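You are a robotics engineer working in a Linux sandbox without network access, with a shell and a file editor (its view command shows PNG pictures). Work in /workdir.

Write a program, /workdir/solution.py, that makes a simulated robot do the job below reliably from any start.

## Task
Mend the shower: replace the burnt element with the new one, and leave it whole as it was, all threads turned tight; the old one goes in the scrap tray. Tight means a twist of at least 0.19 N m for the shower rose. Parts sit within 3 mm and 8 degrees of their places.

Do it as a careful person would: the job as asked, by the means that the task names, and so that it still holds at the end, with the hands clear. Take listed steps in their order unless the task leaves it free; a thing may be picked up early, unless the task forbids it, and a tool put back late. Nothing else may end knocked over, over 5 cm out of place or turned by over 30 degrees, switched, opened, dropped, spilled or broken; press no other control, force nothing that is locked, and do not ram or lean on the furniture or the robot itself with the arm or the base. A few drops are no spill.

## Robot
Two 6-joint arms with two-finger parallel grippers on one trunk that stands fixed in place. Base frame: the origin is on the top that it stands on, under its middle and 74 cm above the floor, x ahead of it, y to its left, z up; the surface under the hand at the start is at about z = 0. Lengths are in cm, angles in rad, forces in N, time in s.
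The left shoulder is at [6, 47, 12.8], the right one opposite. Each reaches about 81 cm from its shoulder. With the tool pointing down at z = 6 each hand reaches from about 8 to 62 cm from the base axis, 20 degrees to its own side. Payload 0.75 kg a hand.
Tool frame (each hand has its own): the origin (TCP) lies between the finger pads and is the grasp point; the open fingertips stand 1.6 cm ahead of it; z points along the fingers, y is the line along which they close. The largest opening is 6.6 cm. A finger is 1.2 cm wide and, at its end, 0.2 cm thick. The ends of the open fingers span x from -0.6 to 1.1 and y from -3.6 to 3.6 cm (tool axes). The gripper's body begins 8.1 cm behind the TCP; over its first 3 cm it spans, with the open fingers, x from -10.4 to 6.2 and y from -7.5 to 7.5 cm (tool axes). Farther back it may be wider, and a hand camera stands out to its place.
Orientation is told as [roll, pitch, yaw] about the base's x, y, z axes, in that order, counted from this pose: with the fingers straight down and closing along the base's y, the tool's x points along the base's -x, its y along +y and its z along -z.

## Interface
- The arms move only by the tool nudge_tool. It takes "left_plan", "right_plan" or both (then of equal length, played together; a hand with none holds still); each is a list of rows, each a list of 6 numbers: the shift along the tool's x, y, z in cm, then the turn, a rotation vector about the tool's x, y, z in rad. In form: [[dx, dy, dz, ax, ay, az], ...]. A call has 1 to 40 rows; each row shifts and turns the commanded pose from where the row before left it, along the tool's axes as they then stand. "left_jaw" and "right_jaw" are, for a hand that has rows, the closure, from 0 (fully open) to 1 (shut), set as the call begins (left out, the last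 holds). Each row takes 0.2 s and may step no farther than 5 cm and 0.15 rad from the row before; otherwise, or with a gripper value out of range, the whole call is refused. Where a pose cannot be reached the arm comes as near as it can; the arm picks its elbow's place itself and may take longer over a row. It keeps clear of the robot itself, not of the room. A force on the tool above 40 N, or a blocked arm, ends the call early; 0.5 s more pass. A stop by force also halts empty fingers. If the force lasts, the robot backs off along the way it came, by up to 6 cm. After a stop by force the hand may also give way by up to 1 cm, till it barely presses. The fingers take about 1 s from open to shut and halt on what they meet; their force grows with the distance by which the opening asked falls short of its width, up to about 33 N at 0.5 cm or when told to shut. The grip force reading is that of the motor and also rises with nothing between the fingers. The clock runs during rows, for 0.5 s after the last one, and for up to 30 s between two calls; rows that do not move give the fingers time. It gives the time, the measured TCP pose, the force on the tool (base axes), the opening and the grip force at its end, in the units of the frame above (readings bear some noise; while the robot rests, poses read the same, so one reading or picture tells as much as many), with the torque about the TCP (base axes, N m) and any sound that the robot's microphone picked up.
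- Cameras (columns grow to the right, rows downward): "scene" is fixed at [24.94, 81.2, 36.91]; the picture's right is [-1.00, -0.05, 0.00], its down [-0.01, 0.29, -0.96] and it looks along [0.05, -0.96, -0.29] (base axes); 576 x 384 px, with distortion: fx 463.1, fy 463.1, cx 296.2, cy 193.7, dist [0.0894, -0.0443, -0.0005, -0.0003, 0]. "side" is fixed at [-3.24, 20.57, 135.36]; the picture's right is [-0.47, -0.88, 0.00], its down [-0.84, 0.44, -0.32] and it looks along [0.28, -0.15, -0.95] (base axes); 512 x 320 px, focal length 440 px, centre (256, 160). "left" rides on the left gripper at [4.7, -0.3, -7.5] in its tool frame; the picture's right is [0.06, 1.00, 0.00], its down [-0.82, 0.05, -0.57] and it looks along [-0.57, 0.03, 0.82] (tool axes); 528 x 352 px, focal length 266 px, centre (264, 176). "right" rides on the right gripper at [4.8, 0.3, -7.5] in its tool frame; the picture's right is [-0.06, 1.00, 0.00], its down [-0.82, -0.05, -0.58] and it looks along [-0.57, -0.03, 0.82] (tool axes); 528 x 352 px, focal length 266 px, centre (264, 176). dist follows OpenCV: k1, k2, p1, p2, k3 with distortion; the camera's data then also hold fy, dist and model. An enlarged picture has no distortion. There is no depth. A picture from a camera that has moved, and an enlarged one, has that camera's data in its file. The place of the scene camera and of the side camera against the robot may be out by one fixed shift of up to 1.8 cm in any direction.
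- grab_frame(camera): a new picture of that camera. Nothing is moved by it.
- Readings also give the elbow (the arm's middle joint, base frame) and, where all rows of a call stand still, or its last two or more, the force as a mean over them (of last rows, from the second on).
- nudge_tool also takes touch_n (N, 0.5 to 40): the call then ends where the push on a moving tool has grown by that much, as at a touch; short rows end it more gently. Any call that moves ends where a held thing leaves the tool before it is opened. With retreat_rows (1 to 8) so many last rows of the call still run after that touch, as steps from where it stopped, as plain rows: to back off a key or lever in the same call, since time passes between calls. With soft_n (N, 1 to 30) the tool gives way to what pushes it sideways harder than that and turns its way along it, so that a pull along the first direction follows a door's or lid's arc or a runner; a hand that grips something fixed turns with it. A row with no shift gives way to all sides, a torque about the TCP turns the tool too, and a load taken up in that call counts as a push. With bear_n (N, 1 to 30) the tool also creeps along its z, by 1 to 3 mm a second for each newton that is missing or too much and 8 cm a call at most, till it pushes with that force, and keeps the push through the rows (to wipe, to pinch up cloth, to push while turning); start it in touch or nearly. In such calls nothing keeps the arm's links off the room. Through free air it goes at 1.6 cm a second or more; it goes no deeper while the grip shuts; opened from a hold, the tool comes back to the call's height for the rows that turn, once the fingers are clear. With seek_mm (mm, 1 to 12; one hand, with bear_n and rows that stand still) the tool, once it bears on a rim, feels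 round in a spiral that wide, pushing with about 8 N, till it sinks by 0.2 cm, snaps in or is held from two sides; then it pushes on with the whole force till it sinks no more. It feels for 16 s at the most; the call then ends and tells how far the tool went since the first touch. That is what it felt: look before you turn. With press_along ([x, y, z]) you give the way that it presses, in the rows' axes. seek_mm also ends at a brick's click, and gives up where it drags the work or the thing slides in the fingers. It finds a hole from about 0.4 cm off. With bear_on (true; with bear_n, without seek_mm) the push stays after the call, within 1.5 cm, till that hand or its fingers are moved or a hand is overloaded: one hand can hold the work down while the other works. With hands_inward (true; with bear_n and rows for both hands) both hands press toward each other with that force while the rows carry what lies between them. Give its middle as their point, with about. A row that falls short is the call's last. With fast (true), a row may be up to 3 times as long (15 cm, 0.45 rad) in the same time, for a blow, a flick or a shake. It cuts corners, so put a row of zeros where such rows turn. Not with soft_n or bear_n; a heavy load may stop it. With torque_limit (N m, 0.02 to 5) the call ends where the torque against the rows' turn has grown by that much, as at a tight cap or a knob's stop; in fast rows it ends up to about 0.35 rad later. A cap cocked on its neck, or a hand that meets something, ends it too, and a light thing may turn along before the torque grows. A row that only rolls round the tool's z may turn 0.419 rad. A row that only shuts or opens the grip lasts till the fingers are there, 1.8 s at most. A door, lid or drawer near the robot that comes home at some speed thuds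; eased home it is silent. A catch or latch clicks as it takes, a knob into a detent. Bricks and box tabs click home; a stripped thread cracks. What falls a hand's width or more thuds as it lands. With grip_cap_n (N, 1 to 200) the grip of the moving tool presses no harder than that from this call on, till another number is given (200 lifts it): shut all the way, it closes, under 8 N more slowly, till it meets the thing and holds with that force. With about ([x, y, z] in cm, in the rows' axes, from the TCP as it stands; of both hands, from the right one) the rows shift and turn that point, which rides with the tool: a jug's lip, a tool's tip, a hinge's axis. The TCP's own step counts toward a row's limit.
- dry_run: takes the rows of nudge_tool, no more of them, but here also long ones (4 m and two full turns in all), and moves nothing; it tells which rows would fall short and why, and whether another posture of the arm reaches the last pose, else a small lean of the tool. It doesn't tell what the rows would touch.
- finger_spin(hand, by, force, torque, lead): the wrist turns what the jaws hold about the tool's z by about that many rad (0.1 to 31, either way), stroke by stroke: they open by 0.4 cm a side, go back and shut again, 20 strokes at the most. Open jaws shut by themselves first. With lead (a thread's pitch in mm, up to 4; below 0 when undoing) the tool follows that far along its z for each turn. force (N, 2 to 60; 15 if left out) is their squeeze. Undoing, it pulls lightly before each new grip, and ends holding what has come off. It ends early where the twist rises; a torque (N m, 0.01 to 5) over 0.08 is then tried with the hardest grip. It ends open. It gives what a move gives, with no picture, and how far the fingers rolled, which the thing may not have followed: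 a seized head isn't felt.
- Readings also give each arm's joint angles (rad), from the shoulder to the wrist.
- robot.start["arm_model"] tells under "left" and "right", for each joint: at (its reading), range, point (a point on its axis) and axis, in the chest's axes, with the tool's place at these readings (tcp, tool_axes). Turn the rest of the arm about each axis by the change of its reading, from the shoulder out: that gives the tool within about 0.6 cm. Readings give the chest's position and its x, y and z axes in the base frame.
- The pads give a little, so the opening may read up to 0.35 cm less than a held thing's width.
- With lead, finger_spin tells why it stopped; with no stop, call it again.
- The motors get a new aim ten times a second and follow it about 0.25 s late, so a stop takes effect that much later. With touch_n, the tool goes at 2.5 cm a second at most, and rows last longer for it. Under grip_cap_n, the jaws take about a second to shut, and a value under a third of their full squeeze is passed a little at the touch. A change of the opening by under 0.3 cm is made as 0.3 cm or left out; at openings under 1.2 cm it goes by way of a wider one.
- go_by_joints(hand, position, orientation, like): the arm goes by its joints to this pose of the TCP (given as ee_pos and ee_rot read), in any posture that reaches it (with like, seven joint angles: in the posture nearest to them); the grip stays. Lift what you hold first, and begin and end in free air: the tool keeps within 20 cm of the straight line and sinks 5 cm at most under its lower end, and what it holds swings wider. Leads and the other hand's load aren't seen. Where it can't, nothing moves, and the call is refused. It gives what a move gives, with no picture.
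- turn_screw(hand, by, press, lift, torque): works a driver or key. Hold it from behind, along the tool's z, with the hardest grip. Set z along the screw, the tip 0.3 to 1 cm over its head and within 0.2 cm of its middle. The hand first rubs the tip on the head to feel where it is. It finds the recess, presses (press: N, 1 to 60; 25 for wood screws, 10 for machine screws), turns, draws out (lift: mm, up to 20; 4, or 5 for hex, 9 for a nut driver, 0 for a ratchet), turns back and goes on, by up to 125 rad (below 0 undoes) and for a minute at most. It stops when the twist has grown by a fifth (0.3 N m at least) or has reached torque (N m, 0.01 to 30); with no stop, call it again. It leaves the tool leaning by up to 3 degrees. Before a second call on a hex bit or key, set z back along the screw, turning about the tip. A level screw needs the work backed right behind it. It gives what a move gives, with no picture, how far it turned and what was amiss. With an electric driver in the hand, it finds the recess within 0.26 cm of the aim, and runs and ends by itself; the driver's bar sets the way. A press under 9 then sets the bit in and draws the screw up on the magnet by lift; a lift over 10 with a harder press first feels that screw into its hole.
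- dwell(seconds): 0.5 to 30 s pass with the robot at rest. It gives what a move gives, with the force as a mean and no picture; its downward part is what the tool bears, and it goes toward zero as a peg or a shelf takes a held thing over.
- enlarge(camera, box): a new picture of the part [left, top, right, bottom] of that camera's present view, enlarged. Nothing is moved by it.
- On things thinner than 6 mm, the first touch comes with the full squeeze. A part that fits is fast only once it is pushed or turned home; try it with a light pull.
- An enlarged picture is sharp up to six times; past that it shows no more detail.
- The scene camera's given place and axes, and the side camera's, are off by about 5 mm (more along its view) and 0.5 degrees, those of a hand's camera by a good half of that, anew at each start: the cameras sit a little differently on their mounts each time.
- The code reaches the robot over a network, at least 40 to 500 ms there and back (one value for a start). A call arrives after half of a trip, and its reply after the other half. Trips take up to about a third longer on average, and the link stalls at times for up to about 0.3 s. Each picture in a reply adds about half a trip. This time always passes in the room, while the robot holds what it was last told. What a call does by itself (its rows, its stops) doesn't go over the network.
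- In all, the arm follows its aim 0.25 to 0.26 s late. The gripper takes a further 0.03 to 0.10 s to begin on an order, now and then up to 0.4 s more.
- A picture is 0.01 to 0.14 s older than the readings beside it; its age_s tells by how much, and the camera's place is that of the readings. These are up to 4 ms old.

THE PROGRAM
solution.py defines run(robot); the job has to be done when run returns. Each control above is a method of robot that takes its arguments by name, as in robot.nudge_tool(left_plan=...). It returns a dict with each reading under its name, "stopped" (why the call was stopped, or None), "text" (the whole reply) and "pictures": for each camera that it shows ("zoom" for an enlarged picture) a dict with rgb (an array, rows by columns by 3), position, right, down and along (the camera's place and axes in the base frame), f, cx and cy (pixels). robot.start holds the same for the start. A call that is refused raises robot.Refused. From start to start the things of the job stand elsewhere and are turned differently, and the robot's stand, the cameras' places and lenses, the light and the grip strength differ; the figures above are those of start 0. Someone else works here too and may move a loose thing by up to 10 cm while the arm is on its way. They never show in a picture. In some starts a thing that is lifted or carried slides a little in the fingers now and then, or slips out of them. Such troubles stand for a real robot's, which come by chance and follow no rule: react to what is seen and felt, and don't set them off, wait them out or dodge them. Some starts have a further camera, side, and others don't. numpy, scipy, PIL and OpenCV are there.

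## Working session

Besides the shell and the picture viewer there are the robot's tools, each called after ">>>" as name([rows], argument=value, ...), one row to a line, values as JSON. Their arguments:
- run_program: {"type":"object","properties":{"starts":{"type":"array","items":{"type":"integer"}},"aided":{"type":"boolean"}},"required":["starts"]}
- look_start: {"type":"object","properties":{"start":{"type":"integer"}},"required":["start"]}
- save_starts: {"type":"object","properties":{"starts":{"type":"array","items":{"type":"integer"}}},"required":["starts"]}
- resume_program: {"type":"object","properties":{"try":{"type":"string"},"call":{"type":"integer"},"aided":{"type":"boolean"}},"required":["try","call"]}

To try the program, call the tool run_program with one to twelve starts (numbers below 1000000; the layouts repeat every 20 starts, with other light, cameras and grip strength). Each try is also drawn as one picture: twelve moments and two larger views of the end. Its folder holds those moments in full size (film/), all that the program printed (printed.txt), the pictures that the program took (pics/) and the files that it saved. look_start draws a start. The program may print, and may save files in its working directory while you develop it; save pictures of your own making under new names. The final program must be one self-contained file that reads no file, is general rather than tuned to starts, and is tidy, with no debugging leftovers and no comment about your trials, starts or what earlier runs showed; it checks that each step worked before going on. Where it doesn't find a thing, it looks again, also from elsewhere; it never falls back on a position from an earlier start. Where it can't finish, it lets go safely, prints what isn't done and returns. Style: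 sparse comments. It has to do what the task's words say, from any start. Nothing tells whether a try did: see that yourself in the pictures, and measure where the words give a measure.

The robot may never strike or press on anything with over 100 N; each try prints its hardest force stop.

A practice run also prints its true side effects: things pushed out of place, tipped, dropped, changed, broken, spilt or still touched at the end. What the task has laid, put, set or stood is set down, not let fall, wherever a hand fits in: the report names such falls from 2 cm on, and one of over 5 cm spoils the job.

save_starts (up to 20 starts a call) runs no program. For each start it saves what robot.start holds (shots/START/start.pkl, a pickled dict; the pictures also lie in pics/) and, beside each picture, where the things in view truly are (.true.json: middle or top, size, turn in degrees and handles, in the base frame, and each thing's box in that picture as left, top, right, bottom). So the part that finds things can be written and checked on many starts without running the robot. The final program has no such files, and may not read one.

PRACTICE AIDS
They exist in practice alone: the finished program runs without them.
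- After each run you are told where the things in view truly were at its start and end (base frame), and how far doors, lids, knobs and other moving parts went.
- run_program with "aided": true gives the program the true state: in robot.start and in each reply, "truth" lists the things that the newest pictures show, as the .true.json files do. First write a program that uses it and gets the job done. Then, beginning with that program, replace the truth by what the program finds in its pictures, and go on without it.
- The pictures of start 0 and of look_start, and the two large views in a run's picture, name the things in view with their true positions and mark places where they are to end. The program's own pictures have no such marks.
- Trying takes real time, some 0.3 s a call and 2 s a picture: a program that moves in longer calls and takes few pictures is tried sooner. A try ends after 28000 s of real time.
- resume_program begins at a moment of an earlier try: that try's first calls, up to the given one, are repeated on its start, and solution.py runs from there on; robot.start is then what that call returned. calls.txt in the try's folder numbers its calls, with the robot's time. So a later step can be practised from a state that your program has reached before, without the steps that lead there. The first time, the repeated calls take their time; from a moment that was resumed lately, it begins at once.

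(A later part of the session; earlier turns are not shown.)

```bash
cd /workdir; cat src/e_arm.py src/f_things.py
```

```text
# ---------------------------------------------------------------- how far the tools are from their readings

def cross_matrix(v):
    return np.cross(np.eye(3), v)


def lever(arm):
    """Maps a shift and a turn about one point to those of another point, arm away from it."""
    M = np.eye(6)
    M[:3, 3:] = -cross_matrix(arm)
    return M


def both(R):
    return np.kron(np.eye(2), R)


class Bias:
    """A Gaussian process over the tools' reading errors, fed by sightings of the fixed shower."""

    LOCAL = np.array([0.08] * 3 + [0.005] * 3) ** 2
    DRIFT = np.array([0.05] * 3 + [0.003] * 3) ** 2
    NOISE = np.array([0.015] * 3 + [0.002] * 3) ** 2
    SHOWER = np.array([1.5, 1.5, 0, 0, 0, 0.04])

    def __init__(self):
        self.shower, self.sightings, self.weights = None, [], None

    def effects(self, arm, q):
        """How the shower's place and each arm's flaws show in this tool's pose."""
        T = arm.chain.forward(q)
        wrist = T[:3, :3] @ rot(-arm.chain.roll_sense * q[5] * Z)
        own = np.hstack([arm.chain.jacobian(q) * [0.025, 0.025, 0.025, 0.05, 0.03, 0.05],
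                         np.eye(6)[:, :3] * 0.6, both(wrist)[:, 3:] * 0.025,
                         both(T[:3, :3]) * ([0.06] * 3 + [0.006] * 3)])
        return np.hstack([lever(T[:3, 3] - self.shower[:3, 3]) * self.SHOWER,
                          own * (arm.hand == 'left'), own * (arm.hand == 'right')])

    def kinship(self, arm, q, number):
        """Covariance with each sighting of what the flaws leave unexplained."""
        near = np.exp(-0.5 * (((self.postures - q) / [0.5, 0.4, 0.5, 0.6, 0.6, 2.5]) ** 2).sum(1))
        recent = np.exp(-abs(np.arange(len(near)) - number) / 2)
        return (near * (self.hands == arm.hand))[:, None] * (self.LOCAL + self.DRIFT * recent[:, None])

    def add(self, arm, fit):
        """fit is the shower as seen while the arm stands where it is."""
        if self.shower is None:
            self.shower = frame(fit.pose[:3, 3] * [1, 1, 0], rot(Z * heading(fit.pose[:3, 0])))
        tool = inv(fit.pose) @ arm.pose
        to_tool = lever(tool[:3, 3])
        self.sightings.append((arm, arm.q, arm.read, tool, 6 * to_tool @ np.linalg.inv(fit.information) @ to_tool.T))
        self.sightings = self.sightings[:12] + self.sightings[12:][-30:]
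        self.update()

    def update(self):
        arms, postures, reads, tools, doubts = zip(*self.sightings)
        self.hands, self.postures = np.array([arm.hand for arm in arms]), np.array(postures)
        R, effects = both(self.shower[:3, :3]), np.vstack(list(map(self.effects, arms, postures)))
        K = effects @ effects.T
        for i, (arm, q, doubt) in enumerate(zip(arms, postures, doubts)):
            K[6 * i:6 * i + 6] += np.hstack([np.diag(k) for k in self.kinship(arm, q, i)])
            K[6 * i:6 * i + 6, 6 * i:6 * i + 6] += R @ doubt @ R.T + np.diag(self.NOISE)
        errors = [offset(read, self.shower @ tool) for read, tool in zip(reads, tools)]
        self.weights = np.linalg.solve(K, np.concatenate(errors)).reshape(-1, 6)
        self.flaws = effects.T @ self.weights.ravel()

    def recentre(self):
        """Puts the shower where the sightings so far say that it stands."""
        self.shower = moved(self.shower, -self.SHOWER * self.flaws[:6])
        self.update()

    def at(self, arm, q):
        if self.weights is None:
            return np.zeros(6)
        local = self.kinship(arm, q, len(self.weights) - 1) * self.weights
        return self.effects(arm, q) @ self.flaws + local.sum(0)


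# ---------------------------------------------------------------- an arm

FULL_OPENING, BLOCKED = 6.6, 19
LIFTS = [(0.1, 0), (0, 0.1), (0.1, 0.1), (0.2, 0.1), (0.1, 0.2), (0.2, 0.2), (0.3, 0.3), (0.45, 0.45)]


class Arm:
    """Moves one arm by its joints, taking up their play, and closes the loop on the readings."""

    PLAY = np.array([0.003, 0.015, 0.007, 0.004, 0.004, 0.003])
    STIFFNESS = np.array([50.0, 280.0, 250.0, 14.0, 45.0, 12.0]) * 100

    def __init__(self, robot, hand, bias, room):
        self.robot, self.hand, self.bias, self.room = robot, hand, bias, room
        self.chain = Chain(robot.start['arm_model'][hand], np.array(robot.start['chest position']))
        self.sound, self.held, self.table_tint = None, None, 0.0
        self.take(robot.start)
        self.aim, self.slack, self.strain = self.q, np.zeros(6), np.zeros(6)
        self.given_mount = self.mount = inv(self.read) @ camera_pose(robot.start['pictures'][hand])

    def take(self, reply):
        self.opening, self.force, self.torque = (
            np.array(reply[f'{self.hand}_{key}'], float) for key in ('grip_width', 'contact_force', 'ft_torque'))
        axes = Rotation.from_euler('xyz', reply[f'{self.hand}_ee_rot']).as_matrix() @ TOOL_DOWN
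        self.read = frame(reply[f'{self.hand}_ee_pos'], axes)
        self.q = self.chain.refine(self.read, np.array(reply[f'{self.hand}_joint angles'])[self.chain.used])
        self.stopped = reply.get('stopped') or next((reply[key] for key in reply if 'out of reach' in key), None)
        self.sound = ([self.sound] + re.findall('snap|pop', str(reply.get('heard'))))[-1]

    @property
    def pose(self):
        """Where the tool truly is, as far as known."""
        return moved(self.read, self.bias.at(self, self.q))

    def joints_for(self, pose):
        q = self.chain.inverse(moved(pose, -self.bias.at(self, self.q)))
        for _ in range(2):
            q = None if q is None else self.chain.inverse(moved(pose, -self.bias.at(self, q)))
        return q

    def command(self, aims, pace=1.0, jaw=None, rest=1, **options):
        """Leads the aim through these joint angles."""
        poses = [self.chain.forward(self.aim)]
        for a, b in zip([self.aim] + aims, aims):
            fine = [self.chain.forward(a + (b - a) * s) for s in np.linspace(0, 1, 9)]
            moves = np.array([offset(u, v) for u, v in zip(fine, fine[1:])])
            size = 8 * max(np.linalg.norm(moves[:, :3], axis=1).max() / 4,
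                           np.linalg.norm(moves[:, 3:], axis=1).max() / 0.14)
            count = int(size / pace) + 1
            poses += [self.chain.forward(a + (b - a) * (k + 1) / count) for k in range(count)]
        rows = [untwist(inv(a) @ b).tolist() for a, b in zip(poses, poses[1:])] + [[0.0] * 6] * rest
        if jaw is not None:
            options[f'{self.hand}_jaw'] = jaw
        before, change = self.q, (aims[-1] - self.aim if aims else 0)
        self.aim = self.aim + change
        for first in range(0, len(rows), 40):
            self.take(self.robot.nudge_tool(**{f'{self.hand}_plan': rows[first:first + 40]}, **options))
            if self.stopped:
                self.aim, self.slack, self.strain = self.q, self.PLAY * [0, 1, 1, 0, 0, 0], np.zeros(6)
            if self.held and self.opening < 0.6 * self.held.width:
                thing, self.held = self.held, None
                thing.last_seen = apply(self.pose @ thing.grip, thing.middle)
                raise Lost(thing)
            if self.stopped:
                return False
        lag = self.slack + self.strain + change - (self.q - before)
        self.slack = np.clip(lag, -self.PLAY, self.PLAY)
        self.strain = lag - self.slack
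        return True

    def step(self, dq, **options):
        """Turns the joints by dq, the play taken up first."""
        sense = np.clip(dq / 0.002, -1, 1)
        take_up = abs(sense) * (np.sign(dq) * self.PLAY - self.slack)
        return self.command([self.aim + take_up, self.aim + take_up + dq], **options)

    def facing(self, point):
        """The azimuth of a point as seen from the shoulder."""
        return heading(point - self.chain.shoulder)

    def body(self, q, opening):
        """Points on the hand and its load, and along the middle of the wrist and forearm."""
        T, _, joints = self.chain.links(q)
        T = moved(T, self.bias.at(self, q))
        limbs = np.vstack([np.linspace(apply(T, -14 * Z), joints[4], 3), np.linspace(joints[4], joints[2], 8)])
        load = [apply(self.held.grip, self.held.points)] if self.held else []
        return apply(T, np.vstack([hand_points(opening)] + load)), limbs

    def gap(self, q, opening=None, but=()):
        """How far the arm and what it holds are from the things in the room."""
        hand, limbs = self.body(q, self.opening if opening is None else opening)
        but = (self.hand, *but)
        return min(self.room.distance(hand, but), self.room.distance(limbs, but) - 5)

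    def stand(self):
        """Enters the arm, as it stands, among the things that the other one avoids."""
        self.room.solids[self.hand] = cloud(np.vstack(self.body(self.q, self.opening)), 5)

    def reaches(self, pose, gap=None, margin=0.03, **options):
        q = self.joints_for(pose)
        return q is not None and self.chain.margin(q) > margin and (gap is None or self.gap(q, **options) > gap)

    def route(self, goal):
        """Joint angles to go through so that the arm keeps clear on its way to the goal."""
        ends = [(self.chain.forward(q)[:3, 3], self.gap(q) - 0.3) for q in (self.q, goal)]

        def clear(a, b, gap):
            for q in np.linspace(a, b, int(np.abs((b - a) * [30, 30, 25, 12, 12, 6]).max()) + 3)[1:]:
                place = self.chain.forward(q)[:3, 3]
                wanted = min(gap, *(has + 0.15 * length(place - end) for end, has in ends))
                if self.chain.margin(q) < -0.05 or self.gap(q) < wanted:
                    return False
            return True

        def raised(q, by):
            return q - by * np.array([0, 1, 0, 0, 0, 0])

        start, chance = self.q, np.random.default_rng(0)
        ways = [[]] + [[raised(start, a), raised(goal, b)] for a, b in LIFTS]
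        for k in range(60):
            between = start + (goal - start) * chance.choice([0, 0.5, 1], 6) + chance.normal(0, 0.005 * k, 6)
            ways.append([raised(start, 0.15), raised(between, 0.25), raised(goal, 0.15)])
        for gap, way in itertools.product((2.5, 1.2, 0.3), ways):
            if all(clear(a, b, gap) for a, b in zip([start] + way, way + [goal])):
                return way + [goal]
        raise Blocked(f'no clear way for the {self.hand} arm')

    def travel(self, pose, pace=1.0, **options):
        """Goes to a pose through free air."""
        for _ in range(3):
            goal = self.joints_for(pose)
            if goal is None:
                raise Blocked(f'the {self.hand} arm cannot reach a pose')
            way, lead = self.route(goal), self.aim - self.q - self.slack
            last = np.sign(goal - ([self.q] + way)[-2]) * self.PLAY
            arrived = self.command([q + lead for q in way[:-1]] + [goal + lead + last], pace, **options)
            self.strain = np.zeros(6)
            if arrived and np.abs(self.q - goal).max() < 0.08:
                return
        raise Blocked(f'the {self.hand} arm is held up on its way')

    def correction(self, pose):
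        """The joint change toward a nearby pose; small ones spare the sticky shoulder."""
        miss = offset(self.pose, pose)
        dq = self.chain.refine(moved(self.read, miss), self.q) - self.q
        if abs(dq[1]) < 0.004 and self.slack[1] * np.sign(dq[1]) < 0.7 * self.PLAY[1]:
            weights = np.array([1, 1, 1, 4, 4, 4.0])
            J = self.chain.jacobian(self.q) * weights[:, None] * [1, 0, 1, 1, 1, 1]
            dq = np.linalg.solve(J.T @ J + 0.5 * np.eye(6), J.T @ (miss * weights))
        return dq

    def steer(self, pose, pace=1.0):
        """One step toward a nearby pose; tells whether the way was free."""
        self.strain = np.zeros(6)
        free = self.step(self.correction(pose), pace=pace)
        if self.force[2] > BLOCKED and pose[2, 3] < self.pose[2, 3]:
            self.ease()
            return False
        return free

    def settle(self, pose, within, tries):
        """Homes in on a nearby pose in free air; its height matters less."""
        for _ in range(tries):
            miss = offset(self.pose, pose)
            if length(miss[:3] * [1, 1, 0.45]) < within and length(miss[3:]) < 0.02 + within / 12:
                break
            if not self.steer(pose):
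                break

    def slide(self, pose, stride=1.0):
        """Goes straight to a pose, stride by stride, steering back onto the line."""
        start = self.pose
        way = offset(start, pose)
        count = int(max(length(way[:3]), 15 * length(way[3:])) / stride) + 1
        return all(self.steer(moved(start, way * (k + 1) / count), 0.3) for k in range(count))

    def push(self, force, pace=0.1):
        """Adds this force, in N, to what the tool presses with, and hardly tilts it."""
        return self.step(self.chain.jacobian(self.q)[:3].T @ force / self.STIFFNESS, pace=pace)

    def shift(self, by, pace=0.1):
        """Moves the aim straight on by this much, whatever holds the tool back."""
        return self.step(self.chain.refine(shifted(self.chain.forward(self.aim), by), self.aim) - self.aim, pace=pace)

    def roll_to(self, angle, **options):
        """Turns the last joint alone; angles grow clockwise as seen along the fingers."""
        return self.step(np.eye(6)[5] * (self.chain.roll_sense * angle - self.q[5]), **options)

    @property
    def roll(self):
        return self.chain.roll_sense * self.q[5]

    def ease(self, share=1.0):
        """Takes off what the tool presses with, or a share of it."""
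        return self.command([self.aim - share * (self.strain + self.slack)], pace=0.3)

    def open(self, width=FULL_OPENING):
        return self.command([], jaw=float(np.clip(1 - width / FULL_OPENING, 0, 1)), rest=3, grip_cap_n=200)

    def shut(self, force=200):
        self.command([], jaw=1.0, rest=6, grip_cap_n=force)
        return float(self.opening)

    def look(self, points=None, border=12):
        """A picture from the hand's camera, enlarged on these points."""
        if points is None:
            picture = self.robot.grab_frame(camera=self.hand)['pictures'][self.hand]
        else:
            whole = View(self.robot.start['pictures'][self.hand], self.pose @ self.mount)
            pixels, size = whole.project(points), np.array([whole.width, whole.height])
            low, high = np.clip(pixels.min(0) - border, 0, size), np.clip(pixels.max(0) + border, 0, size)
            half = size / 2 * np.clip(((high - low) / size).max(), 0.17, 1)
            middle = np.clip((low + high) / 2, half, size - half)
            box = [int(round(v)) for v in (*(middle - half), *(middle + half))]
            picture = self.robot.enlarge(camera=self.hand, box=box)['pictures']['zoom']
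        self.read = camera_pose(picture) @ inv(self.given_mount)
        self.q = self.chain.refine(self.read, self.q, 1)
        view = View(picture, self.pose @ self.mount, self.table_tint)
        hide_fingers(view, self.pose, self.opening)
        return view

    def vantage(self, target, distance, azimuth, tilt):
        """A pose from which the camera sees the target past the fingers and their load, about as asked."""
        swing, sight = wrap(self.facing(target) - azimuth), unit(Z - 0.31 * X + 0.5 * Y * bool(self.held))
        changes = sorted(lattice((0, -3, -1), (4, 3, 2), 1.01), key=lambda change: abs(change) @ [1, 1.1, 1.3])
        for elbow, (turn, steeper, farther) in itertools.product((0.85, 0.65), changes):
            axes = tool_axes(azimuth + swing * turn / 4, tilt - 0.3 + 0.15 * steeper)
            pose = frame(target - axes @ (self.mount[:3, 3] + distance * (1 + 0.12 * farther) * sight), axes)
            if self.reaches(pose, 2.5) and self.joints_for(pose)[2] > elbow:
                return pose
        return None

    def calibrate(self):
        """Finds how the camera sits on the hand from the outline of the fingers."""
        picture = self.robot.enlarge(camera=self.hand, box=[114, 70, 414, 270])['pictures']['zoom']
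        given = self.given_mount = inv(self.read) @ camera_pose(picture)
        depths = [frame(given[:3, 2] * depth) for depth in np.arange(-1.8, 1.9, 0.2)]
        fit = locate(View(picture, given), fingers_model(self.opening), depths, 1.4,
                     [0.5] * 3 + [0.005] * 3, prior=np.eye(4))
        self.mount = inv(fit.pose) @ given if fit.support > 0.7 else given
        self.table_tint += np.median(self.look().tint()[:80].reshape(-1, 2), 0)
        return fit.support > 0.85


# ---------------------------------------------------------------- the loose things

WHITE, BLUE, RED, SOOT = (0.12, 0.03), (-0.38, 0.48), (1.0, 0.0), (0.28, 0.03)  # tints, counted from the table's


class Thing:
    """pose is its place in the room, grip its place in the tool that holds it, seat its place in the shower.

    rests are groups of poses in which it may lie on a top; it is gripped where it is width wide, hold above its foot.
    """

    def __init__(self, name, tint, shape, corners, points, rests, width=0.0, hold=0.0, seat=0.0):
        self.name, self.tint, self.shape, self.points, self.rests = name, tint, shape, points, rests
        self.low, self.high = np.array(corners, float)
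        self.middle, self.size = (self.low + self.high) / 2, self.high - self.low
        self.width, self.hold, self.seat = width, hold, frame(Z * seat)
        self.round = self.size[0] == self.size[1]
        self.pose = self.grip = self.last_seen = None
        self.done = False

    @property
    def upright(self):
        return self.pose[2, 2] > 0.8

    @property
    def on_edge(self):
        """Whether an element lies with one pin above the other."""
        return not self.round and abs(self.pose[2, 1]) > 0.7

    def resting(self, place, height=0.0):
        """Its rests with its middle over this place, on a top of this height."""
        return [[shifted(rest, (place - apply(rest, self.middle)) * [1, 1, 0] + height * Z) for rest in group]
                for group in self.rests]

    def laid(self, axes):
        """The pose nearest to these axes in which it lies on the table, its middle over the origin."""
        rest = min((rest for group in self.resting(np.zeros(3)) for rest in group if rest[2, 2] < 0.5),
                   key=lambda rest: angle_between(rest[:3, 2], axes[:, 2]) + abs(abs(rest[2, 1]) - abs(axes[2, 1])))
        return frame(rest[:3, 3], turn_onto(axes[:, 2], rest[:3, 2]) @ axes)

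    def solid(self):
        if self.round and self.upright:
            return post(self.pose[:3, 3], self.high[0], self.pose[2, 3] + self.high[2])
        return slab(self.pose, self.low, self.high)

    def tinted(self, tints, slack=0.0):
        return np.linalg.norm(tints - self.tint, axis=-1) < 0.15 + 0.25 * length(self.tint) + slack

    def looks_right(self, view, pose):
        """Whether the picture has its colour where it would be in this pose."""
        body = view.project(apply(pose, self.middle + self.size * lattice(-np.ones(3), np.ones(3), 0.3) / 4))
        body = body[view.shows(body)]
        if not len(body) or not self.tinted(np.median(view.sample(view.tint(), body), 0)):
            return False
        pale = np.percentile(view.sample(view.rgb, body).mean(-1), 80) > 60
        return self.tint not in (WHITE, SOOT) or pale == (self.tint == WHITE)


def lying(height, count, dip=0.0, roll=0.0):
    """Poses on the side, the foot's middle at this height and the top dipped by an angle."""
    turns = np.arange(count) * 2 * np.pi / count
    return [frame(Z * height, rot(Z * turn) @ rot(-Y * (np.pi / 2 + dip)) @ rot(Z * roll)) for turn in turns]


def make_element(name, tint):
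    corners = (-0.95, -1.3, -PIN_LENGTH), (0.95, 1.3, CORE[-1][1])
    on_edge, flat = lying(1.33, 40, 0.08, np.pi / 2), lying(0.95, 40)
    return Thing(name, tint, ELEMENT_SHAPE, corners, lattice(*corners, 3), [on_edge, flat], 1.9, 2.5, PEDESTAL_TOP)


def make_round(name, tint, shape, profile, hold, seat):
    (radius, rim), narrow, top = profile[1], profile[-2][0], profile[-1][1]
    dip = np.arctan2(radius - narrow, top - rim)
    rests = [[np.eye(4)], lying(radius * np.cos(dip) + rim * np.sin(dip), 24, dip)]
    points = np.vstack([ring(r, z, 12)[:, :3] for r, z in profile])
    corners = (-radius, -radius, 0), (radius, radius, top)
    return Thing(name, tint, shape, corners, points, rests, 2 * narrow, hold, seat)


def make_tray():
    turns = [frame(axes=rot(Z * turn)) for turn in np.arange(18) * np.pi / 18]
    return Thing('scrap tray', RED, TRAY_SHAPE, TRAY, lattice(*TRAY, 3), [turns])
```

```bash
cd /workdir; cat src/g_bench.py
```

```text
# ---------------------------------------------------------------- looking and finding

HOMES = {'left': frame((18, 32, 22), tool_axes(-0.9)), 'right': frame((24, -34, 22), tool_axes(0.6))}
SWEEPS = {'right': [(17, -22), (30, -27), (43, -25), (17, -2), (38, 0)], 'left': [(19, 14), (31, 20), (44, 12)]}


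class Bench:
    """What is known of the things on the table, and the looking that finds it out."""

    def __init__(self, robot):
        self.bias, self.room, self.table = Bias(), Room(), TableMap()
        self.left, self.right = (Arm(robot, hand, self.bias, self.room) for hand in ('left', 'right'))
        self.rose = make_round('rose', WHITE, ROSE_SHAPE, ROSE, 6.9, SEAT)
        self.cup = make_round('cup', BLUE, CUP_SHAPE, CUP, 4.6, FLOOR)
        self.burnt, self.new = make_element('burnt element', SOOT), make_element('new element', WHITE)
        self.tray = make_tray()
        self.things = [self.rose, self.cup, self.burnt, self.new, self.tray]
        self.seated, self.busy, self.blobs = [self.burnt, self.cup, self.rose], None, []
        for arm in (self.left, self.right):
            self.room.solids[arm.hand + ' base'] = post(arm.chain.shoulder, 12, 5)

    @property
    def shower(self):
        return self.bias.shower

    def record(self, thing, pose):
        thing.pose = pose
        self.room.solids.pop(thing.name, None)
        if pose is not None:
            self.room.solids[thing.name] = thing.solid()
            thing.last_seen = apply(pose, thing.middle)

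    def record_shower(self):
        at = self.shower
        self.room.solids.update(board=slab(at, BOARD[0] - Z, BOARD[1]), body=post(at[:3, 3], 5.05, NECK_TOP),
                                pipe=slab(at, (0, -2.8, 0), (16, 2.8, 6.4)))
        for part in self.seated:
            self.record(part, at @ part.seat)
        self.record_leaflet()

    def record_leaflet(self):
        """Enters the sloping space behind the shower, but for where the table was seen bare."""
        slope = slab(self.shower @ frame(15 * X, rot(0.63 * Y)), (0, -40, -20), (30, 32, 33))
        room = self.table.room_around(smallest=7)
        self.room.solids['leaflet'] = lambda points: np.maximum(slope(points), room(points) - 0.5)

    def use(self, arm):
        """Sends the other arm home."""
        if self.busy not in (None, arm):
            self.rest(self.busy)
        self.busy = arm
        return arm

    def rest(self, arm):
        arm.travel(HOMES[arm.hand])
        arm.stand()

    def visit(self, arm, target, distance, azimuth, tilt):
        pose = self.use(arm).vantage(np.array(target, float), distance, azimuth, tilt)
        if pose is not None:
            with contextlib.suppress(Blocked):
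                arm.travel(pose)
                return True
        return False

    def shower_shape(self, arm, only=None):
        """The shower with its parts, as the hand's load covers it; with only, the edges of that part alone."""
        shape = BASE_SHAPE if only is None else BASE_SHAPE.blank() + only.shape.at(only.seat)
        for part in self.seated:
            shown = only is None and part is not self.burnt
            shape += (part.shape if shown else part.shape.blank()).at(part.seat)
        if arm.held:
            shape += arm.held.shape.blank().at(inv(self.shower) @ arm.pose @ arm.held.grip)
        return shape

    def see_shower(self, arm, view=None):
        """Corrects the arm's idea of where it is by a sight of the shower."""
        view = view or arm.look()
        known = sum(sighting[0] is arm for sighting in self.bias.sightings)
        spread = [1] * 3 + [0.05] * 3 if known < 2 else [0.25] * 3 + [0.01] * 3
        fit = locate(view, self.shower_shape(arm), [self.shower], 5 if known < 1 else 1.2, spread)
        if fit.support > 0.55 and fit.count > 40:
            self.bias.add(arm, fit)
            view.pose = arm.pose @ arm.mount
        return fit.support > 0.55

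    def find_shower(self):
        arm, whole = self.right, self.shower_shape(self.right)
        round_part = ROSE_SHAPE.at(self.rose.seat)
        for target in [(31, -10), (31, -24), (31, 4), (20, -10), (42, -12), (20, -24)]:
            if not self.visit(arm, (*target, 6), 32, arm.facing(np.array([*target, 0])), 0.55):
                continue
            view = arm.look()
            places = [frame((*place, 0)) for place in lattice(np.subtract(target, 12), np.add(target, 12), 7)]
            for rose in search_outline(view, round_part, places, 5, 3):
                turns = [rose @ frame(axes=rot(Z * angle)) for angle in np.arange(36) * np.pi / 18]
                fit = locate(view, whole, turns, 2, [1.5] * 3 + [0.06] * 3, 2)
                if fit.support > 0.7 and fit.count > 100:
                    self.bias.add(arm, fit)
                    self.bias.recentre()
                    return
        raise Trouble('the shower was not found')

    def survey(self):
        """Calibrates the cameras, finds the shower, learns the arms' errors from it and maps the table."""
        self.room.solids['unseen'] = slab(np.eye(4), (8, -40, 0), (70, 40, 15))
        self.right.stand()
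        for arm in (self.left, self.right):
            self.rest(arm)
            for shift in (Y, -Y, X, None):
                if arm.calibrate():
                    break
                if shift is None:
                    raise Trouble(f'the {arm.hand} camera does not show its fingers')
                arm.travel(shifted(HOMES[arm.hand], 7 * shift))
            self.rest(arm)
        self.find_shower()
        self.room.solids['unseen'] = slab(np.eye(4), (8, -40, 0), (70, 40, 3))
        for arm, views in ((self.right, [(0.5, 0.7, 27), (-0.7, 0.7, 27), (-0.4, 0.4, 24), (0.2, 1.0, 23)]),
                           (self.left, [(0, 0.8, 32), (0.35, 1.0, 27), (-0.3, 1.05, 25)])):
            seen = 0
            for swing, tilt, distance in views:
                self.record_shower()
                middle = apply(self.shower, 7 * Z)
                if self.visit(arm, middle, distance, arm.facing(middle) + swing, tilt):
                    seen += self.see_shower(arm)
                    self.bias.recentre()
            if seen < 2:
                raise Trouble(f'the {arm.hand} camera does not show the shower')
        self.record_shower()
        self.sweep()

    def scan(self, arm):
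        """Adds a picture to the table map, and lists the unexplained blobs in it by their tints."""
        view = arm.look()
        for thing in self.things:
            if thing.pose is not None or thing is arm.held:
                view.hide(apply(arm.pose @ thing.grip if thing is arm.held else thing.pose, thing.points), 2)
        bare, tints = view.bare(), view.tint()
        self.table.note(view, bare)
        view.hide(apply(self.shower, lattice(*BOARD, 30)), 3)
        view.hide(apply(self.shower, np.vstack([ring(5.1, z, 16)[:, :3] for z in (2, NECK_TOP)])), 3)
        for thing in self.things:
            mask = ~bare & ~view.hidden & thing.tinted(tints, 0.1)
            labels, count = ndimage.label(ndimage.binary_opening(mask, np.ones((6, 6))))
            for label in range(1, count + 1):
                middle = np.argwhere(labels == label).mean(0)[::-1]
                place, ray = view.on_plane(middle, thing.size.min() / 2), view.rays(middle)
                area = (labels == label).sum() * (ray @ view.pose[:3, 2]) / view.scale_at(place) ** 2
                if ray[2] < -0.6 and in_box(place, *TableMap.BOUNDS):
                    self.blobs.append((thing.name, place, area))

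    def sweep(self, swing=0.0):
        """Maps the table anew."""
        self.table, self.blobs = TableMap(), []
        for arm in sorted((self.left, self.right), key=lambda arm: arm is not self.busy):
            for target in SWEEPS[arm.hand]:
                azimuth = swing * arm.facing(np.array([*target, 0]))
                if self.visit(arm, (*target, 0), 33, azimuth, 0.25):
                    self.scan(arm)
        self.record_clutter()

    def record_clutter(self):
        known = [(self.room.solids['board'], 1.5), (self.room.solids['body'], 3)]
        known += [(thing.solid(), 1.2) for thing in self.things if thing.pose is not None]
        self.room.solids['unseen'] = self.table.clutter(known)
        self.record_leaflet()

    def over_shower(self, place, rim=0.0):
        return length(apply(inv(self.shower), place)[:2]) < NECK_OUTER + rim

    def perches(self, thing, place):
        """Groups of poses in which the thing may have come to rest near this place."""
        if thing is self.tray:
            return thing.resting(place)
        if place[2] > SEAT:
            seat, across = shifted(self.shower @ thing.seat, 0.5 * Z), thing.resting(place, NECK_TOP)[-1]
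            tipped = [[pose @ frame(thing.middle, rot(Y * tip)) @ frame(-thing.middle) for pose in across[::2]]
                      for tip in (0.3, -0.3)]
            return [[seat], across] + tipped
        tops = [0.0] + [BOARD[1, 2]] * bool(self.room.solids['board'](place[None])[0] < 2)
        return [group for top in tops for group in thing.resting(place, top)]

    def spot(self, arm, thing, groups, reach, enough=0.7):
        """Looks for the thing near these groups of poses from where the arm stands."""
        span = lattice(-np.ones(3), np.ones(3), 3) * [1, 1, 0.5] * (thing.size.max() / 2 + reach)
        view, fits = arm.look(apply(groups[0][0], thing.middle) + span, 0), []
        if arm.held:
            view.hide(apply(arm.pose @ arm.held.grip, arm.held.points), 3)
        for poses in groups:
            if len(poses) == 1 and reach > 2:
                poses = [shifted(poses[0], [*by, 0]) for by in 0.7 * reach * lattice((-1, -1), (1, 1), 2)]
            upward, level_top = abs(poses[0][2, :3]), poses[0][2, 3] < SEAT - 2
            turns = (0.02 if level_top else 0.15) + 0.15 * upward + 0.15 * Z * (upward[2] < 0.5)
            fits.append(locate(view, thing.shape, poses, reach, np.r_[[0.6] * 3, turns]))
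        fits = [fit for fit in fits if fit.support > enough and fit.count > 40 and thing.looks_right(view, fit.pose)]
        if fits:
            self.record(thing, max(fits, key=lambda fit: fit.support).pose)
        return bool(fits)

    def inspect(self, thing, place, reach, arms=None):
        """Takes a close look for the thing at this place."""
        for arm in arms or sorted((self.left, self.right), key=lambda arm: length(place - arm.chain.shoulder)):
            for swing, tilt in ((0, 0.25), (-0.6, 0.45)):
                if not self.visit(arm, place, 5 + 1.5 * (thing.size.max() + reach), arm.facing(place) + swing, tilt):
                    break
                if self.spot(arm, thing, self.perches(thing, place), reach):
                    self.scan(arm)
                    self.record_clutter()
                    return True
            else:
                return False
        return False

    def likely_places(self, thing):
        """Places to look for a thing, with how far it may be from them: the likeliest first."""
        area, top = thing.size.prod() / thing.size.min(), apply(self.shower, (NECK_TOP + 1) * Z)
        if thing.last_seen is not None:
            if self.over_shower(thing.last_seen, 2):
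                yield top, 3
            else:
                yield thing.last_seen * [1, 1, 0] + Z, 5
        for swing in (0.0, 1.0):
            if swing or thing.last_seen is not None:
                self.sweep(swing)
            tried = [other.solid() for other in self.things if other.pose is not None]
            tried += [self.room.solids[name] for name in ('trunk', 'leaflet', 'left base', 'right base')]
            for name, place, size in sorted(self.blobs, key=lambda blob: abs(np.log(blob[2] / area))):
                if name == thing.name and 0.2 < size / area < 6 and all(solid(place[None]) > 0.6 for solid in tried):
                    tried.append(post(place, 2.8, 2))
                    yield place, 2 + abs(size - area) ** 0.5 / 2
        if self.tray.pose is not None:
            yield self.tray.pose[:3, 3] + Z, 4
        for place in apply(self.shower, lattice((-6, -7, 3), (10, 7, 3), 12)[::2]):
            yield place, 4.5
        yield top, 3

    def find(self, thing):
        """Finds a thing whose place is not known, or no longer."""
        self.record(thing, None)
        if thing.last_seen is not None:
            self.room.solids['astray'] = post(thing.last_seen, 14, thing.size.max())
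        found = any(self.inspect(thing, place, reach) for place, reach in self.likely_places(thing))
        self.room.solids.pop('astray', None)
        if not found:
            raise Trouble(f'the {thing.name} was not found')
```

```bash
cd /workdir; sed -n 1,330p src/h_job.py
```

```text
# ---------------------------------------------------------------- handling

BACK = frame(-4.5 * Z)
CUP_LEAN, PULL_LEAN, PICK_LEAN = 0.35, 0.87, 0.6
ELEMENT_TOP = PEDESTAL_TOP + CORE[-1][1]


def grasp_upright(height, azimuth, lean):
    """A grasp of a standing thing at this height above its foot."""
    return lambda pose: frame(apply(pose, height * Z), turn_onto(Z, pose[:3, 2]) @ tool_axes(azimuth, lean))


def grasp_lying(thing, lean, bank=0.0, flip=True, aside=0.0, endwise=False):
    """A grasp of a lying thing, leaning toward its foot, with the fingertips just above what it lies on."""
    def grasp(pose):
        foot = heading(-pose[:3, 2])
        azimuth = foot + endwise * np.pi / 2
        axes = rot(level(azimuth) * bank) @ tool_axes(azimuth, lean, np.pi * flip)
        tips = hand_points(FULL_OPENING if endwise else thing.width + 1.5)[len(HOUSING):] @ axes[2]
        contact = apply(pose, thing.middle if endwise else min(thing.hold, thing.high[2] - 1) * Z)
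        contact += aside * level(foot + np.pi / 2)
        height = thing.width / 2 + 0.2 * thing.on_edge
        return frame(contact + axes[:, 2] * min((0.23 - height - tips.min()) / axes[2, 2], 0), axes)
    return grasp


class Handler(Bench):
    """Picks, carries, sets down, pulls out and pushes home."""

    def take(self, arm, thing, grasp, opening=FULL_OPENING):
        """Goes to the thing, looks once more, and shuts the fingers on it."""
        self.use(arm).travel(grasp(thing.pose) @ BACK)
        if thing in self.seated:
            self.see_shower(arm)
        elif not self.spot(arm, thing, [[thing.pose]], 1.5, 0.55):
            raise Lost(thing)
        pose = grasp(thing.pose)
        if opening < FULL_OPENING:
            arm.open(opening)
        for stop, stride in ((pose @ frame(-2.2 * Z), 1.2), (pose, 0.8)):
            if arm.slide(stop, stride):
                arm.settle(stop, 0.11, 4)
            self.check_down(arm, stop)
        self.shut_on(arm, thing)

    def check_down(self, arm, pose):
        """If the hand has stayed above this pose, notes an obstacle under it and backs off."""
        if arm.pose[2, 3] > pose[2, 3] + 0.8:
            points = arm.body(arm.q, arm.opening)[0]
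            lowest = points[points[:, 2] < points[:, 2].min() + 0.6]
            self.room.solids[f'snag {len(self.room.solids)}'] = cloud(lowest, 0.5)
            arm.slide(arm.pose @ BACK, 1.2)
            raise Trouble(f'something is in the way of the {arm.hand} hand')

    def shut_on(self, arm, thing):
        grip = inv(arm.pose) @ thing.pose
        endwise = abs(grip[1, 2]) > 0.7
        least, most = (thing.high[2], thing.size[2]) if endwise else (thing.width, thing.width)
        if not least - 0.5 < arm.shut() < most + 0.25:
            self.let_go(arm, 1.2)
            raise Lost(thing)
        grip[1, 3] -= apply(grip, thing.middle if endwise else thing.hold * Z)[1]
        arm.held, thing.grip = thing, grip
        self.record(thing, None)

    def loosen(self, arm, by=FULL_OPENING):
        if arm.held:
            self.record(arm.held, arm.pose @ arm.held.grip)
        arm.held = None
        arm.open(arm.opening + by)

    def let_go(self, arm, by=FULL_OPENING):
        """Opens the fingers by this much, draws back along them, and opens them fully."""
        self.loosen(arm, by)
        arm.slide(arm.pose @ BACK, 1.2)
        arm.open()

    def lift(self, arm, height):
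        arm.slide(shifted(arm.pose, height * Z))
        self.check_grip(arm)

    def check_grip(self, arm):
        """Measures how the thing sits in the fingers, in which it may have slid or swung."""
        thing = arm.held
        view = arm.look(apply(arm.pose @ thing.grip, thing.points), 6)
        spread = [0.4] * 3 + [0.06, 0.06, 0.001 if thing.round else 0.1]
        fit = locate(view, thing.shape, [arm.pose @ thing.grip], 1.0, spread)
        if fit.support < 0.65:
            swung = [arm.pose @ frame(axes=rot(Y * swing)) @ thing.grip for swing in (0.15, -0.15, 0.35, -0.35)]
            other = locate(view, thing.shape, swung, 1.5, spread)
            fit = other if other.support > fit.support + 0.12 else fit
        if fit.support > 0.5:
            thing.grip = inv(arm.pose) @ fit.pose
        return fit.support > 0.5

    def holding_at(self, arm, pose):
        """The tool's pose that puts what it holds in this pose."""
        return pose @ inv(arm.held.grip)

    def set_down(self, arm, pose):
        """Sets what the hand holds on the table in this pose, and lets go."""
        self.use(arm).travel(shifted(self.holding_at(arm, pose), 2.5 * Z))
        if arm.held.round:
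            self.check_grip(arm)
        arm.slide(shifted(self.holding_at(arm, pose), -0.15 * Z), 0.9)
        self.check_down(arm, self.holding_at(arm, pose))
        self.let_go(arm, 1.6)

    def free_places(self, near, least, roomy):
        """Places on the table with at least that much room round them, roomy ones not far from near first."""
        places = lattice((12, -46, 0), (50, 24, 0), 2)[::2]
        room = self.table.room_around()(places)
        for name in ['leaflet', 'body'] + [thing.name for thing in self.things if thing.pose is not None]:
            room = np.minimum(room, self.room.solids[name](places + Z))
        merit = np.minimum(room, roomy) - 0.2 * np.linalg.norm(places - near, axis=1)
        return [places[i] for i in np.argsort(-merit) if room[i] > least]

    def park(self, arm):
        """Sets the held thing on a free spot beside the shower: the rose and the cup upright, an element flat."""
        thing = self.use(arm).held
        axes = (arm.pose @ thing.grip)[:3, :3]
        rest = frame(axes=turn_onto(axes[:, 2], Z) @ axes)
        if not thing.round:
            rest = thing.laid(turn_onto(axes[:, 2], level(heading(axes[:, 2] + arm.pose[:3, 2] / 4))) @ axes)
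        for turn in (0, 0.8, -0.8, 1.6, -1.6, 3.1):
            for place in self.free_places(apply(self.shower, -20 * Y), thing.high[0] + 2, thing.high[0] + 7):
                pose = frame(place, rot(Z * turn)) @ rest
                if all(arm.reaches(shifted(self.holding_at(arm, pose), z * Z), 1, 0.3, but=['table']) for z in (0, 6)):
                    return self.set_down(arm, pose)
        raise Trouble(f'no room to set the {thing.name} down')

    def can_take(self, arm, thing, pose, gap, margin, opening=None):
        clear = dict(opening=opening or thing.width + 1.5, but=['table', 'left', 'right', thing.name])
        return arm.reaches(pose, gap, margin, **clear) and arm.reaches(pose @ BACK, gap, margin, **clear)

    def plain_grasp(self, thing):
        """The arm, grasp and opening that pick a lying thing with the most room."""
        choices = []
        kinds = [(False, thing.width + 1.5, 0)] + [(False, thing.width + 0.8, aside) for aside in (0, 0.25, -0.25)]
        kinds += [(True, FULL_OPENING, aside) for aside in (0, 0.25, -0.25) if not thing.round]
        for arm, flip, lean, bank, (endwise, opening, aside) in itertools.product(
                (self.right, self.left), (0, 1), (0, 0.2, -0.2, 0.4, -0.4), (0, 0.2, -0.2), kinds):
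            grasp = grasp_lying(thing, lean, bank, flip, aside, endwise)
            if not (endwise and bank) and self.can_take(arm, thing, grasp(thing.pose), None, 0.05):
                q = arm.joints_for(grasp(thing.pose))
                gap = arm.gap(q, opening, ['table', 'left', 'right', thing.name])
                merit = (2 * min(gap, 0.8) + 2 * min(arm.chain.margin(q), 0.4) + 0.3 * (arm is self.right)
                         + 0.3 * (not endwise) * (opening - thing.width) - 0.5 * abs(lean) - 2 * abs(bank) - abs(aside))
                choices.append((merit, arm, grasp, opening))
        if not choices:
            raise Trouble(f'the {thing.name} is out of reach')
        return max(choices, key=lambda choice: choice[0])[1:]

    def relay(self, thing, taker, lean):
        """Lays a lying thing where the taker can pick it with this lean, or else at all."""
        arm, grasp, opening = self.plain_grasp(thing)
        middle, grip = apply(thing.pose, thing.middle), inv(grasp(thing.pose)) @ thing.pose
        flat = thing.laid(thing.pose[:3, :3])
        places = self.free_places(middle, thing.size.max() / 2 + 1.5, 9)
        for (wanted, gap, margin), place, turn in itertools.product(
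                ((lean, 2, 0.35), (lean, 1.3, 0.22), (0, 2, 0.2)), places, sorted(np.arange(-5, 7) * np.pi / 6, key=abs)):
            pose = frame(place, rot(Z * turn)) @ flat
            if (self.can_take(taker, thing, grasp_lying(thing, wanted)(pose), gap, margin)
                    and self.can_take(arm, thing, pose @ inv(grip), 1.3, 0.1)):
                break
        else:
            raise Trouble(f'no place to lay the {thing.name}')
        self.take(arm, thing, grasp, opening)
        arm.slide(shifted(arm.pose, 3.5 * Z))
        self.set_down(arm, pose)
        self.confirm(thing, arm)

    def confirm(self, thing, arm):
        """Looks how a thing has come to rest where it was let go."""
        if not self.inspect(thing, thing.last_seen, 2, [arm]):
            raise Lost(thing)
        return True

    def tip_flat(self, thing):
        """Takes an element by its ends and rolls it off the edge of its foot, if there is room for that."""
        for arm, sense, flip in itertools.product((self.right, self.left), (1, -1), (0, 1)):
            first, last = (grasp_lying(thing, sense * lean, 0, flip, endwise=True) for lean in (-0.35, 0.5))
            if all(self.can_take(arm, thing, grasp(thing.pose), 0.8, 0.1, FULL_OPENING) for grasp in (first, last)):
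                rolled = shifted(last(thing.pose), 0.3 * Z)
                self.take(arm, thing, first)
                arm.slide(shifted(arm.pose, 0.8 * Z))
                arm.slide(shifted(rolled, 0.5 * Z), 2)
                arm.slide(rolled)
                self.let_go(arm)
                return self.confirm(thing, arm)
        return False

    def pick_lying(self, arm, thing, lean):
        """Picks a lying thing with the fingers leaning toward its foot, after laying it to suit if need be."""
        grasp = grasp_lying(thing, lean)
        for gap, margin in ((0.8, 0.12), (0.8, 0.12), (0.5, 0.08), (0.3, 0.05), (0.3, 0.05)):
            if thing is self.new and thing.on_edge:
                if self.tip_flat(thing):
                    continue
            elif self.can_take(arm, thing, grasp(thing.pose), gap, margin):
                self.take(arm, thing, grasp, thing.width + 1.5)
                return self.lift(arm, 4)
            self.relay(thing, arm, lean)
        raise Trouble(f'the {thing.name} cannot be picked up')

    def pull(self, arm, steps):
        """Pulls straight up, harder step by step; tells whether the hand rose."""
        start = arm.pose[2, 3]
        for _ in range(steps):
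            going = arm.shift(0.35 * Z)
            if arm.pose[2, 3] > start + 0.55:
                return True
            if not going:
                break
        arm.ease()
        return False

    def force(self, arm, direction, done):
        """Presses harder step by step, with no sideways load, until done() holds."""
        for step, pace in ((3, 0.1), (6, 0.3), (14, 1.0)):
            for _ in range(int(33 / step)):
                if done() or not arm.push(direction * step, pace):
                    break
            if done():
                return True
            arm.ease()
        return False

    def pull_out(self, arm, clear):
        """Pulls the held part out of its seat, straight up by clear."""
        part, start = arm.held, arm.pose
        if not (self.pull(arm, 9) or self.force(arm, Z, lambda: arm.pose[2, 3] > start[2, 3] + 0.7)):
            self.let_go(arm, 1.5)
            raise Trouble(f'the {part.name} does not come out')
        self.seated.remove(part)
        risen = arm.pose[2, 3] - start[2, 3]
        for height in (risen + 0.3, max(clear, risen + 0.6)):
            arm.slide(shifted(start, height * Z))
        self.check_grip(arm)

    def measure(self, arm, seat):
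        """How the held part stands off its seat, from fresh pictures of both."""
        self.check_grip(arm)
        self.see_shower(arm, arm.look(apply(self.shower, ring(5.3, NECK_TOP, 16)[:, :3])))
        return offset(seat, arm.pose @ arm.held.grip)

    def enter(self, arm, seat, heights, mouth, within):
        """Brings the held part down over its seat and into it, mouth being the height at which it enters."""
        def over(height):
            return self.holding_at(arm, shifted(seat, height * Z))

        self.use(arm).travel(over(heights[0]))
        for height in heights:
            arm.slide(over(height))
            self.measure(arm, seat)
        for _ in range(10):
            for _ in range(3):
                arm.settle(over(mouth + 0.22), 0.8 * within, 8)
                if length(self.measure(arm, seat)[:2]) < within:
                    break
            arm.slide(over(mouth - 0.5), 0.4)
            if self.measure(arm, seat)[2] < mouth - 0.25:
                arm.slide(over(0.15), 0.3)
                return
            arm.slide(shifted(arm.pose, 0.35 * Z))
        raise Trouble(f'the {arm.held.name} does not go into its seat')

    def fit(self, arm, seat, heights, mouth, within):
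        """Puts the held part in its seat and pushes it home till it snaps."""
        part = arm.held
        arm.sound = None
        self.enter(arm, seat, heights, mouth, within)
        if arm.sound == 'pop' and self.seated:
            self.seated[-1].done = False
            raise Trouble(f'the {self.seated[-1].name} came loose')
        arm.sound = None
        self.force(arm, -Z, lambda: arm.sound == 'snap')
        arm.ease(0.6)
        off = self.measure(arm, seat)
        self.let_go(arm, 1.5)
        self.seated.append(part)
        self.record_shower()
        part.done = arm.sound == 'snap' and abs(off[2]) < 0.3
        if not part.done:
            raise Trouble(f'the {part.name} did not snap home')


# ---------------------------------------------------------------- the job

STROKE, PITCH, TURNS, TRIES = 2.7, 0.2, 3.05, 9
TIGHT, HOME = 0.38, 0.56  # twists as read, in N m; they include the wrist's friction


class Job(Handler):
    undone = 0.0  # the turns by which the rose is unscrewed

    def over_cup(self, arm):
        """The pose in which the held rose is clear above the cup, leaning no more than the reach asks for."""
        place = apply(self.shower, (FLOOR + CUP[-1][1] + self.rose.hold + 2) * Z)
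        for lean in (0, 0.1, 0.2, 0.3):
            pose = frame(place, tool_axes(arm.facing(place), lean))
            if arm.reaches(pose, margin=0.3):
                return pose
        raise Trouble('the shower is out of reach')

    def rose_over(self, arm, height):
        """The tool's pose that holds the rose upright at this height above its seat."""
        axes = (arm.pose @ self.rose.grip)[:3, :3]
        return self.holding_at(arm, frame(apply(self.shower, (SEAT + height) * Z), turn_onto(axes[:, 2], Z) @ axes))

    def grip_rose(self, arm, roll):
        """Rolls the open hand to this angle and takes the rose by its knob."""
        rose = self.rose
        arm.roll_to(roll)
        self.record(rose, shifted(self.shower @ rose.seat, np.clip(self.undone, 0, TURNS) * PITCH * Z))
        arm.settle(frame(apply(rose.pose, rose.hold * Z), turn_onto(arm.pose[:3, 2], -Z) @ arm.pose[:3, :3]), 0.12, 5)
        self.shut_on(arm, rose)

    def turn_rose(self, arm, roll, **options):
        start = arm.roll
        free = arm.roll_to(roll, **options)
        self.undone -= (arm.roll - start) / (2 * np.pi)
        return free

    def take_rose_off(self):
        arm, rose = self.use(self.right), self.rose
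        above = grasp_upright(rose.hold + self.undone * PITCH, arm.facing(rose.pose[:3, 3]), 0)(self.shower @ rose.seat)
        arm.travel(above @ frame(-3.5 * Z))
```

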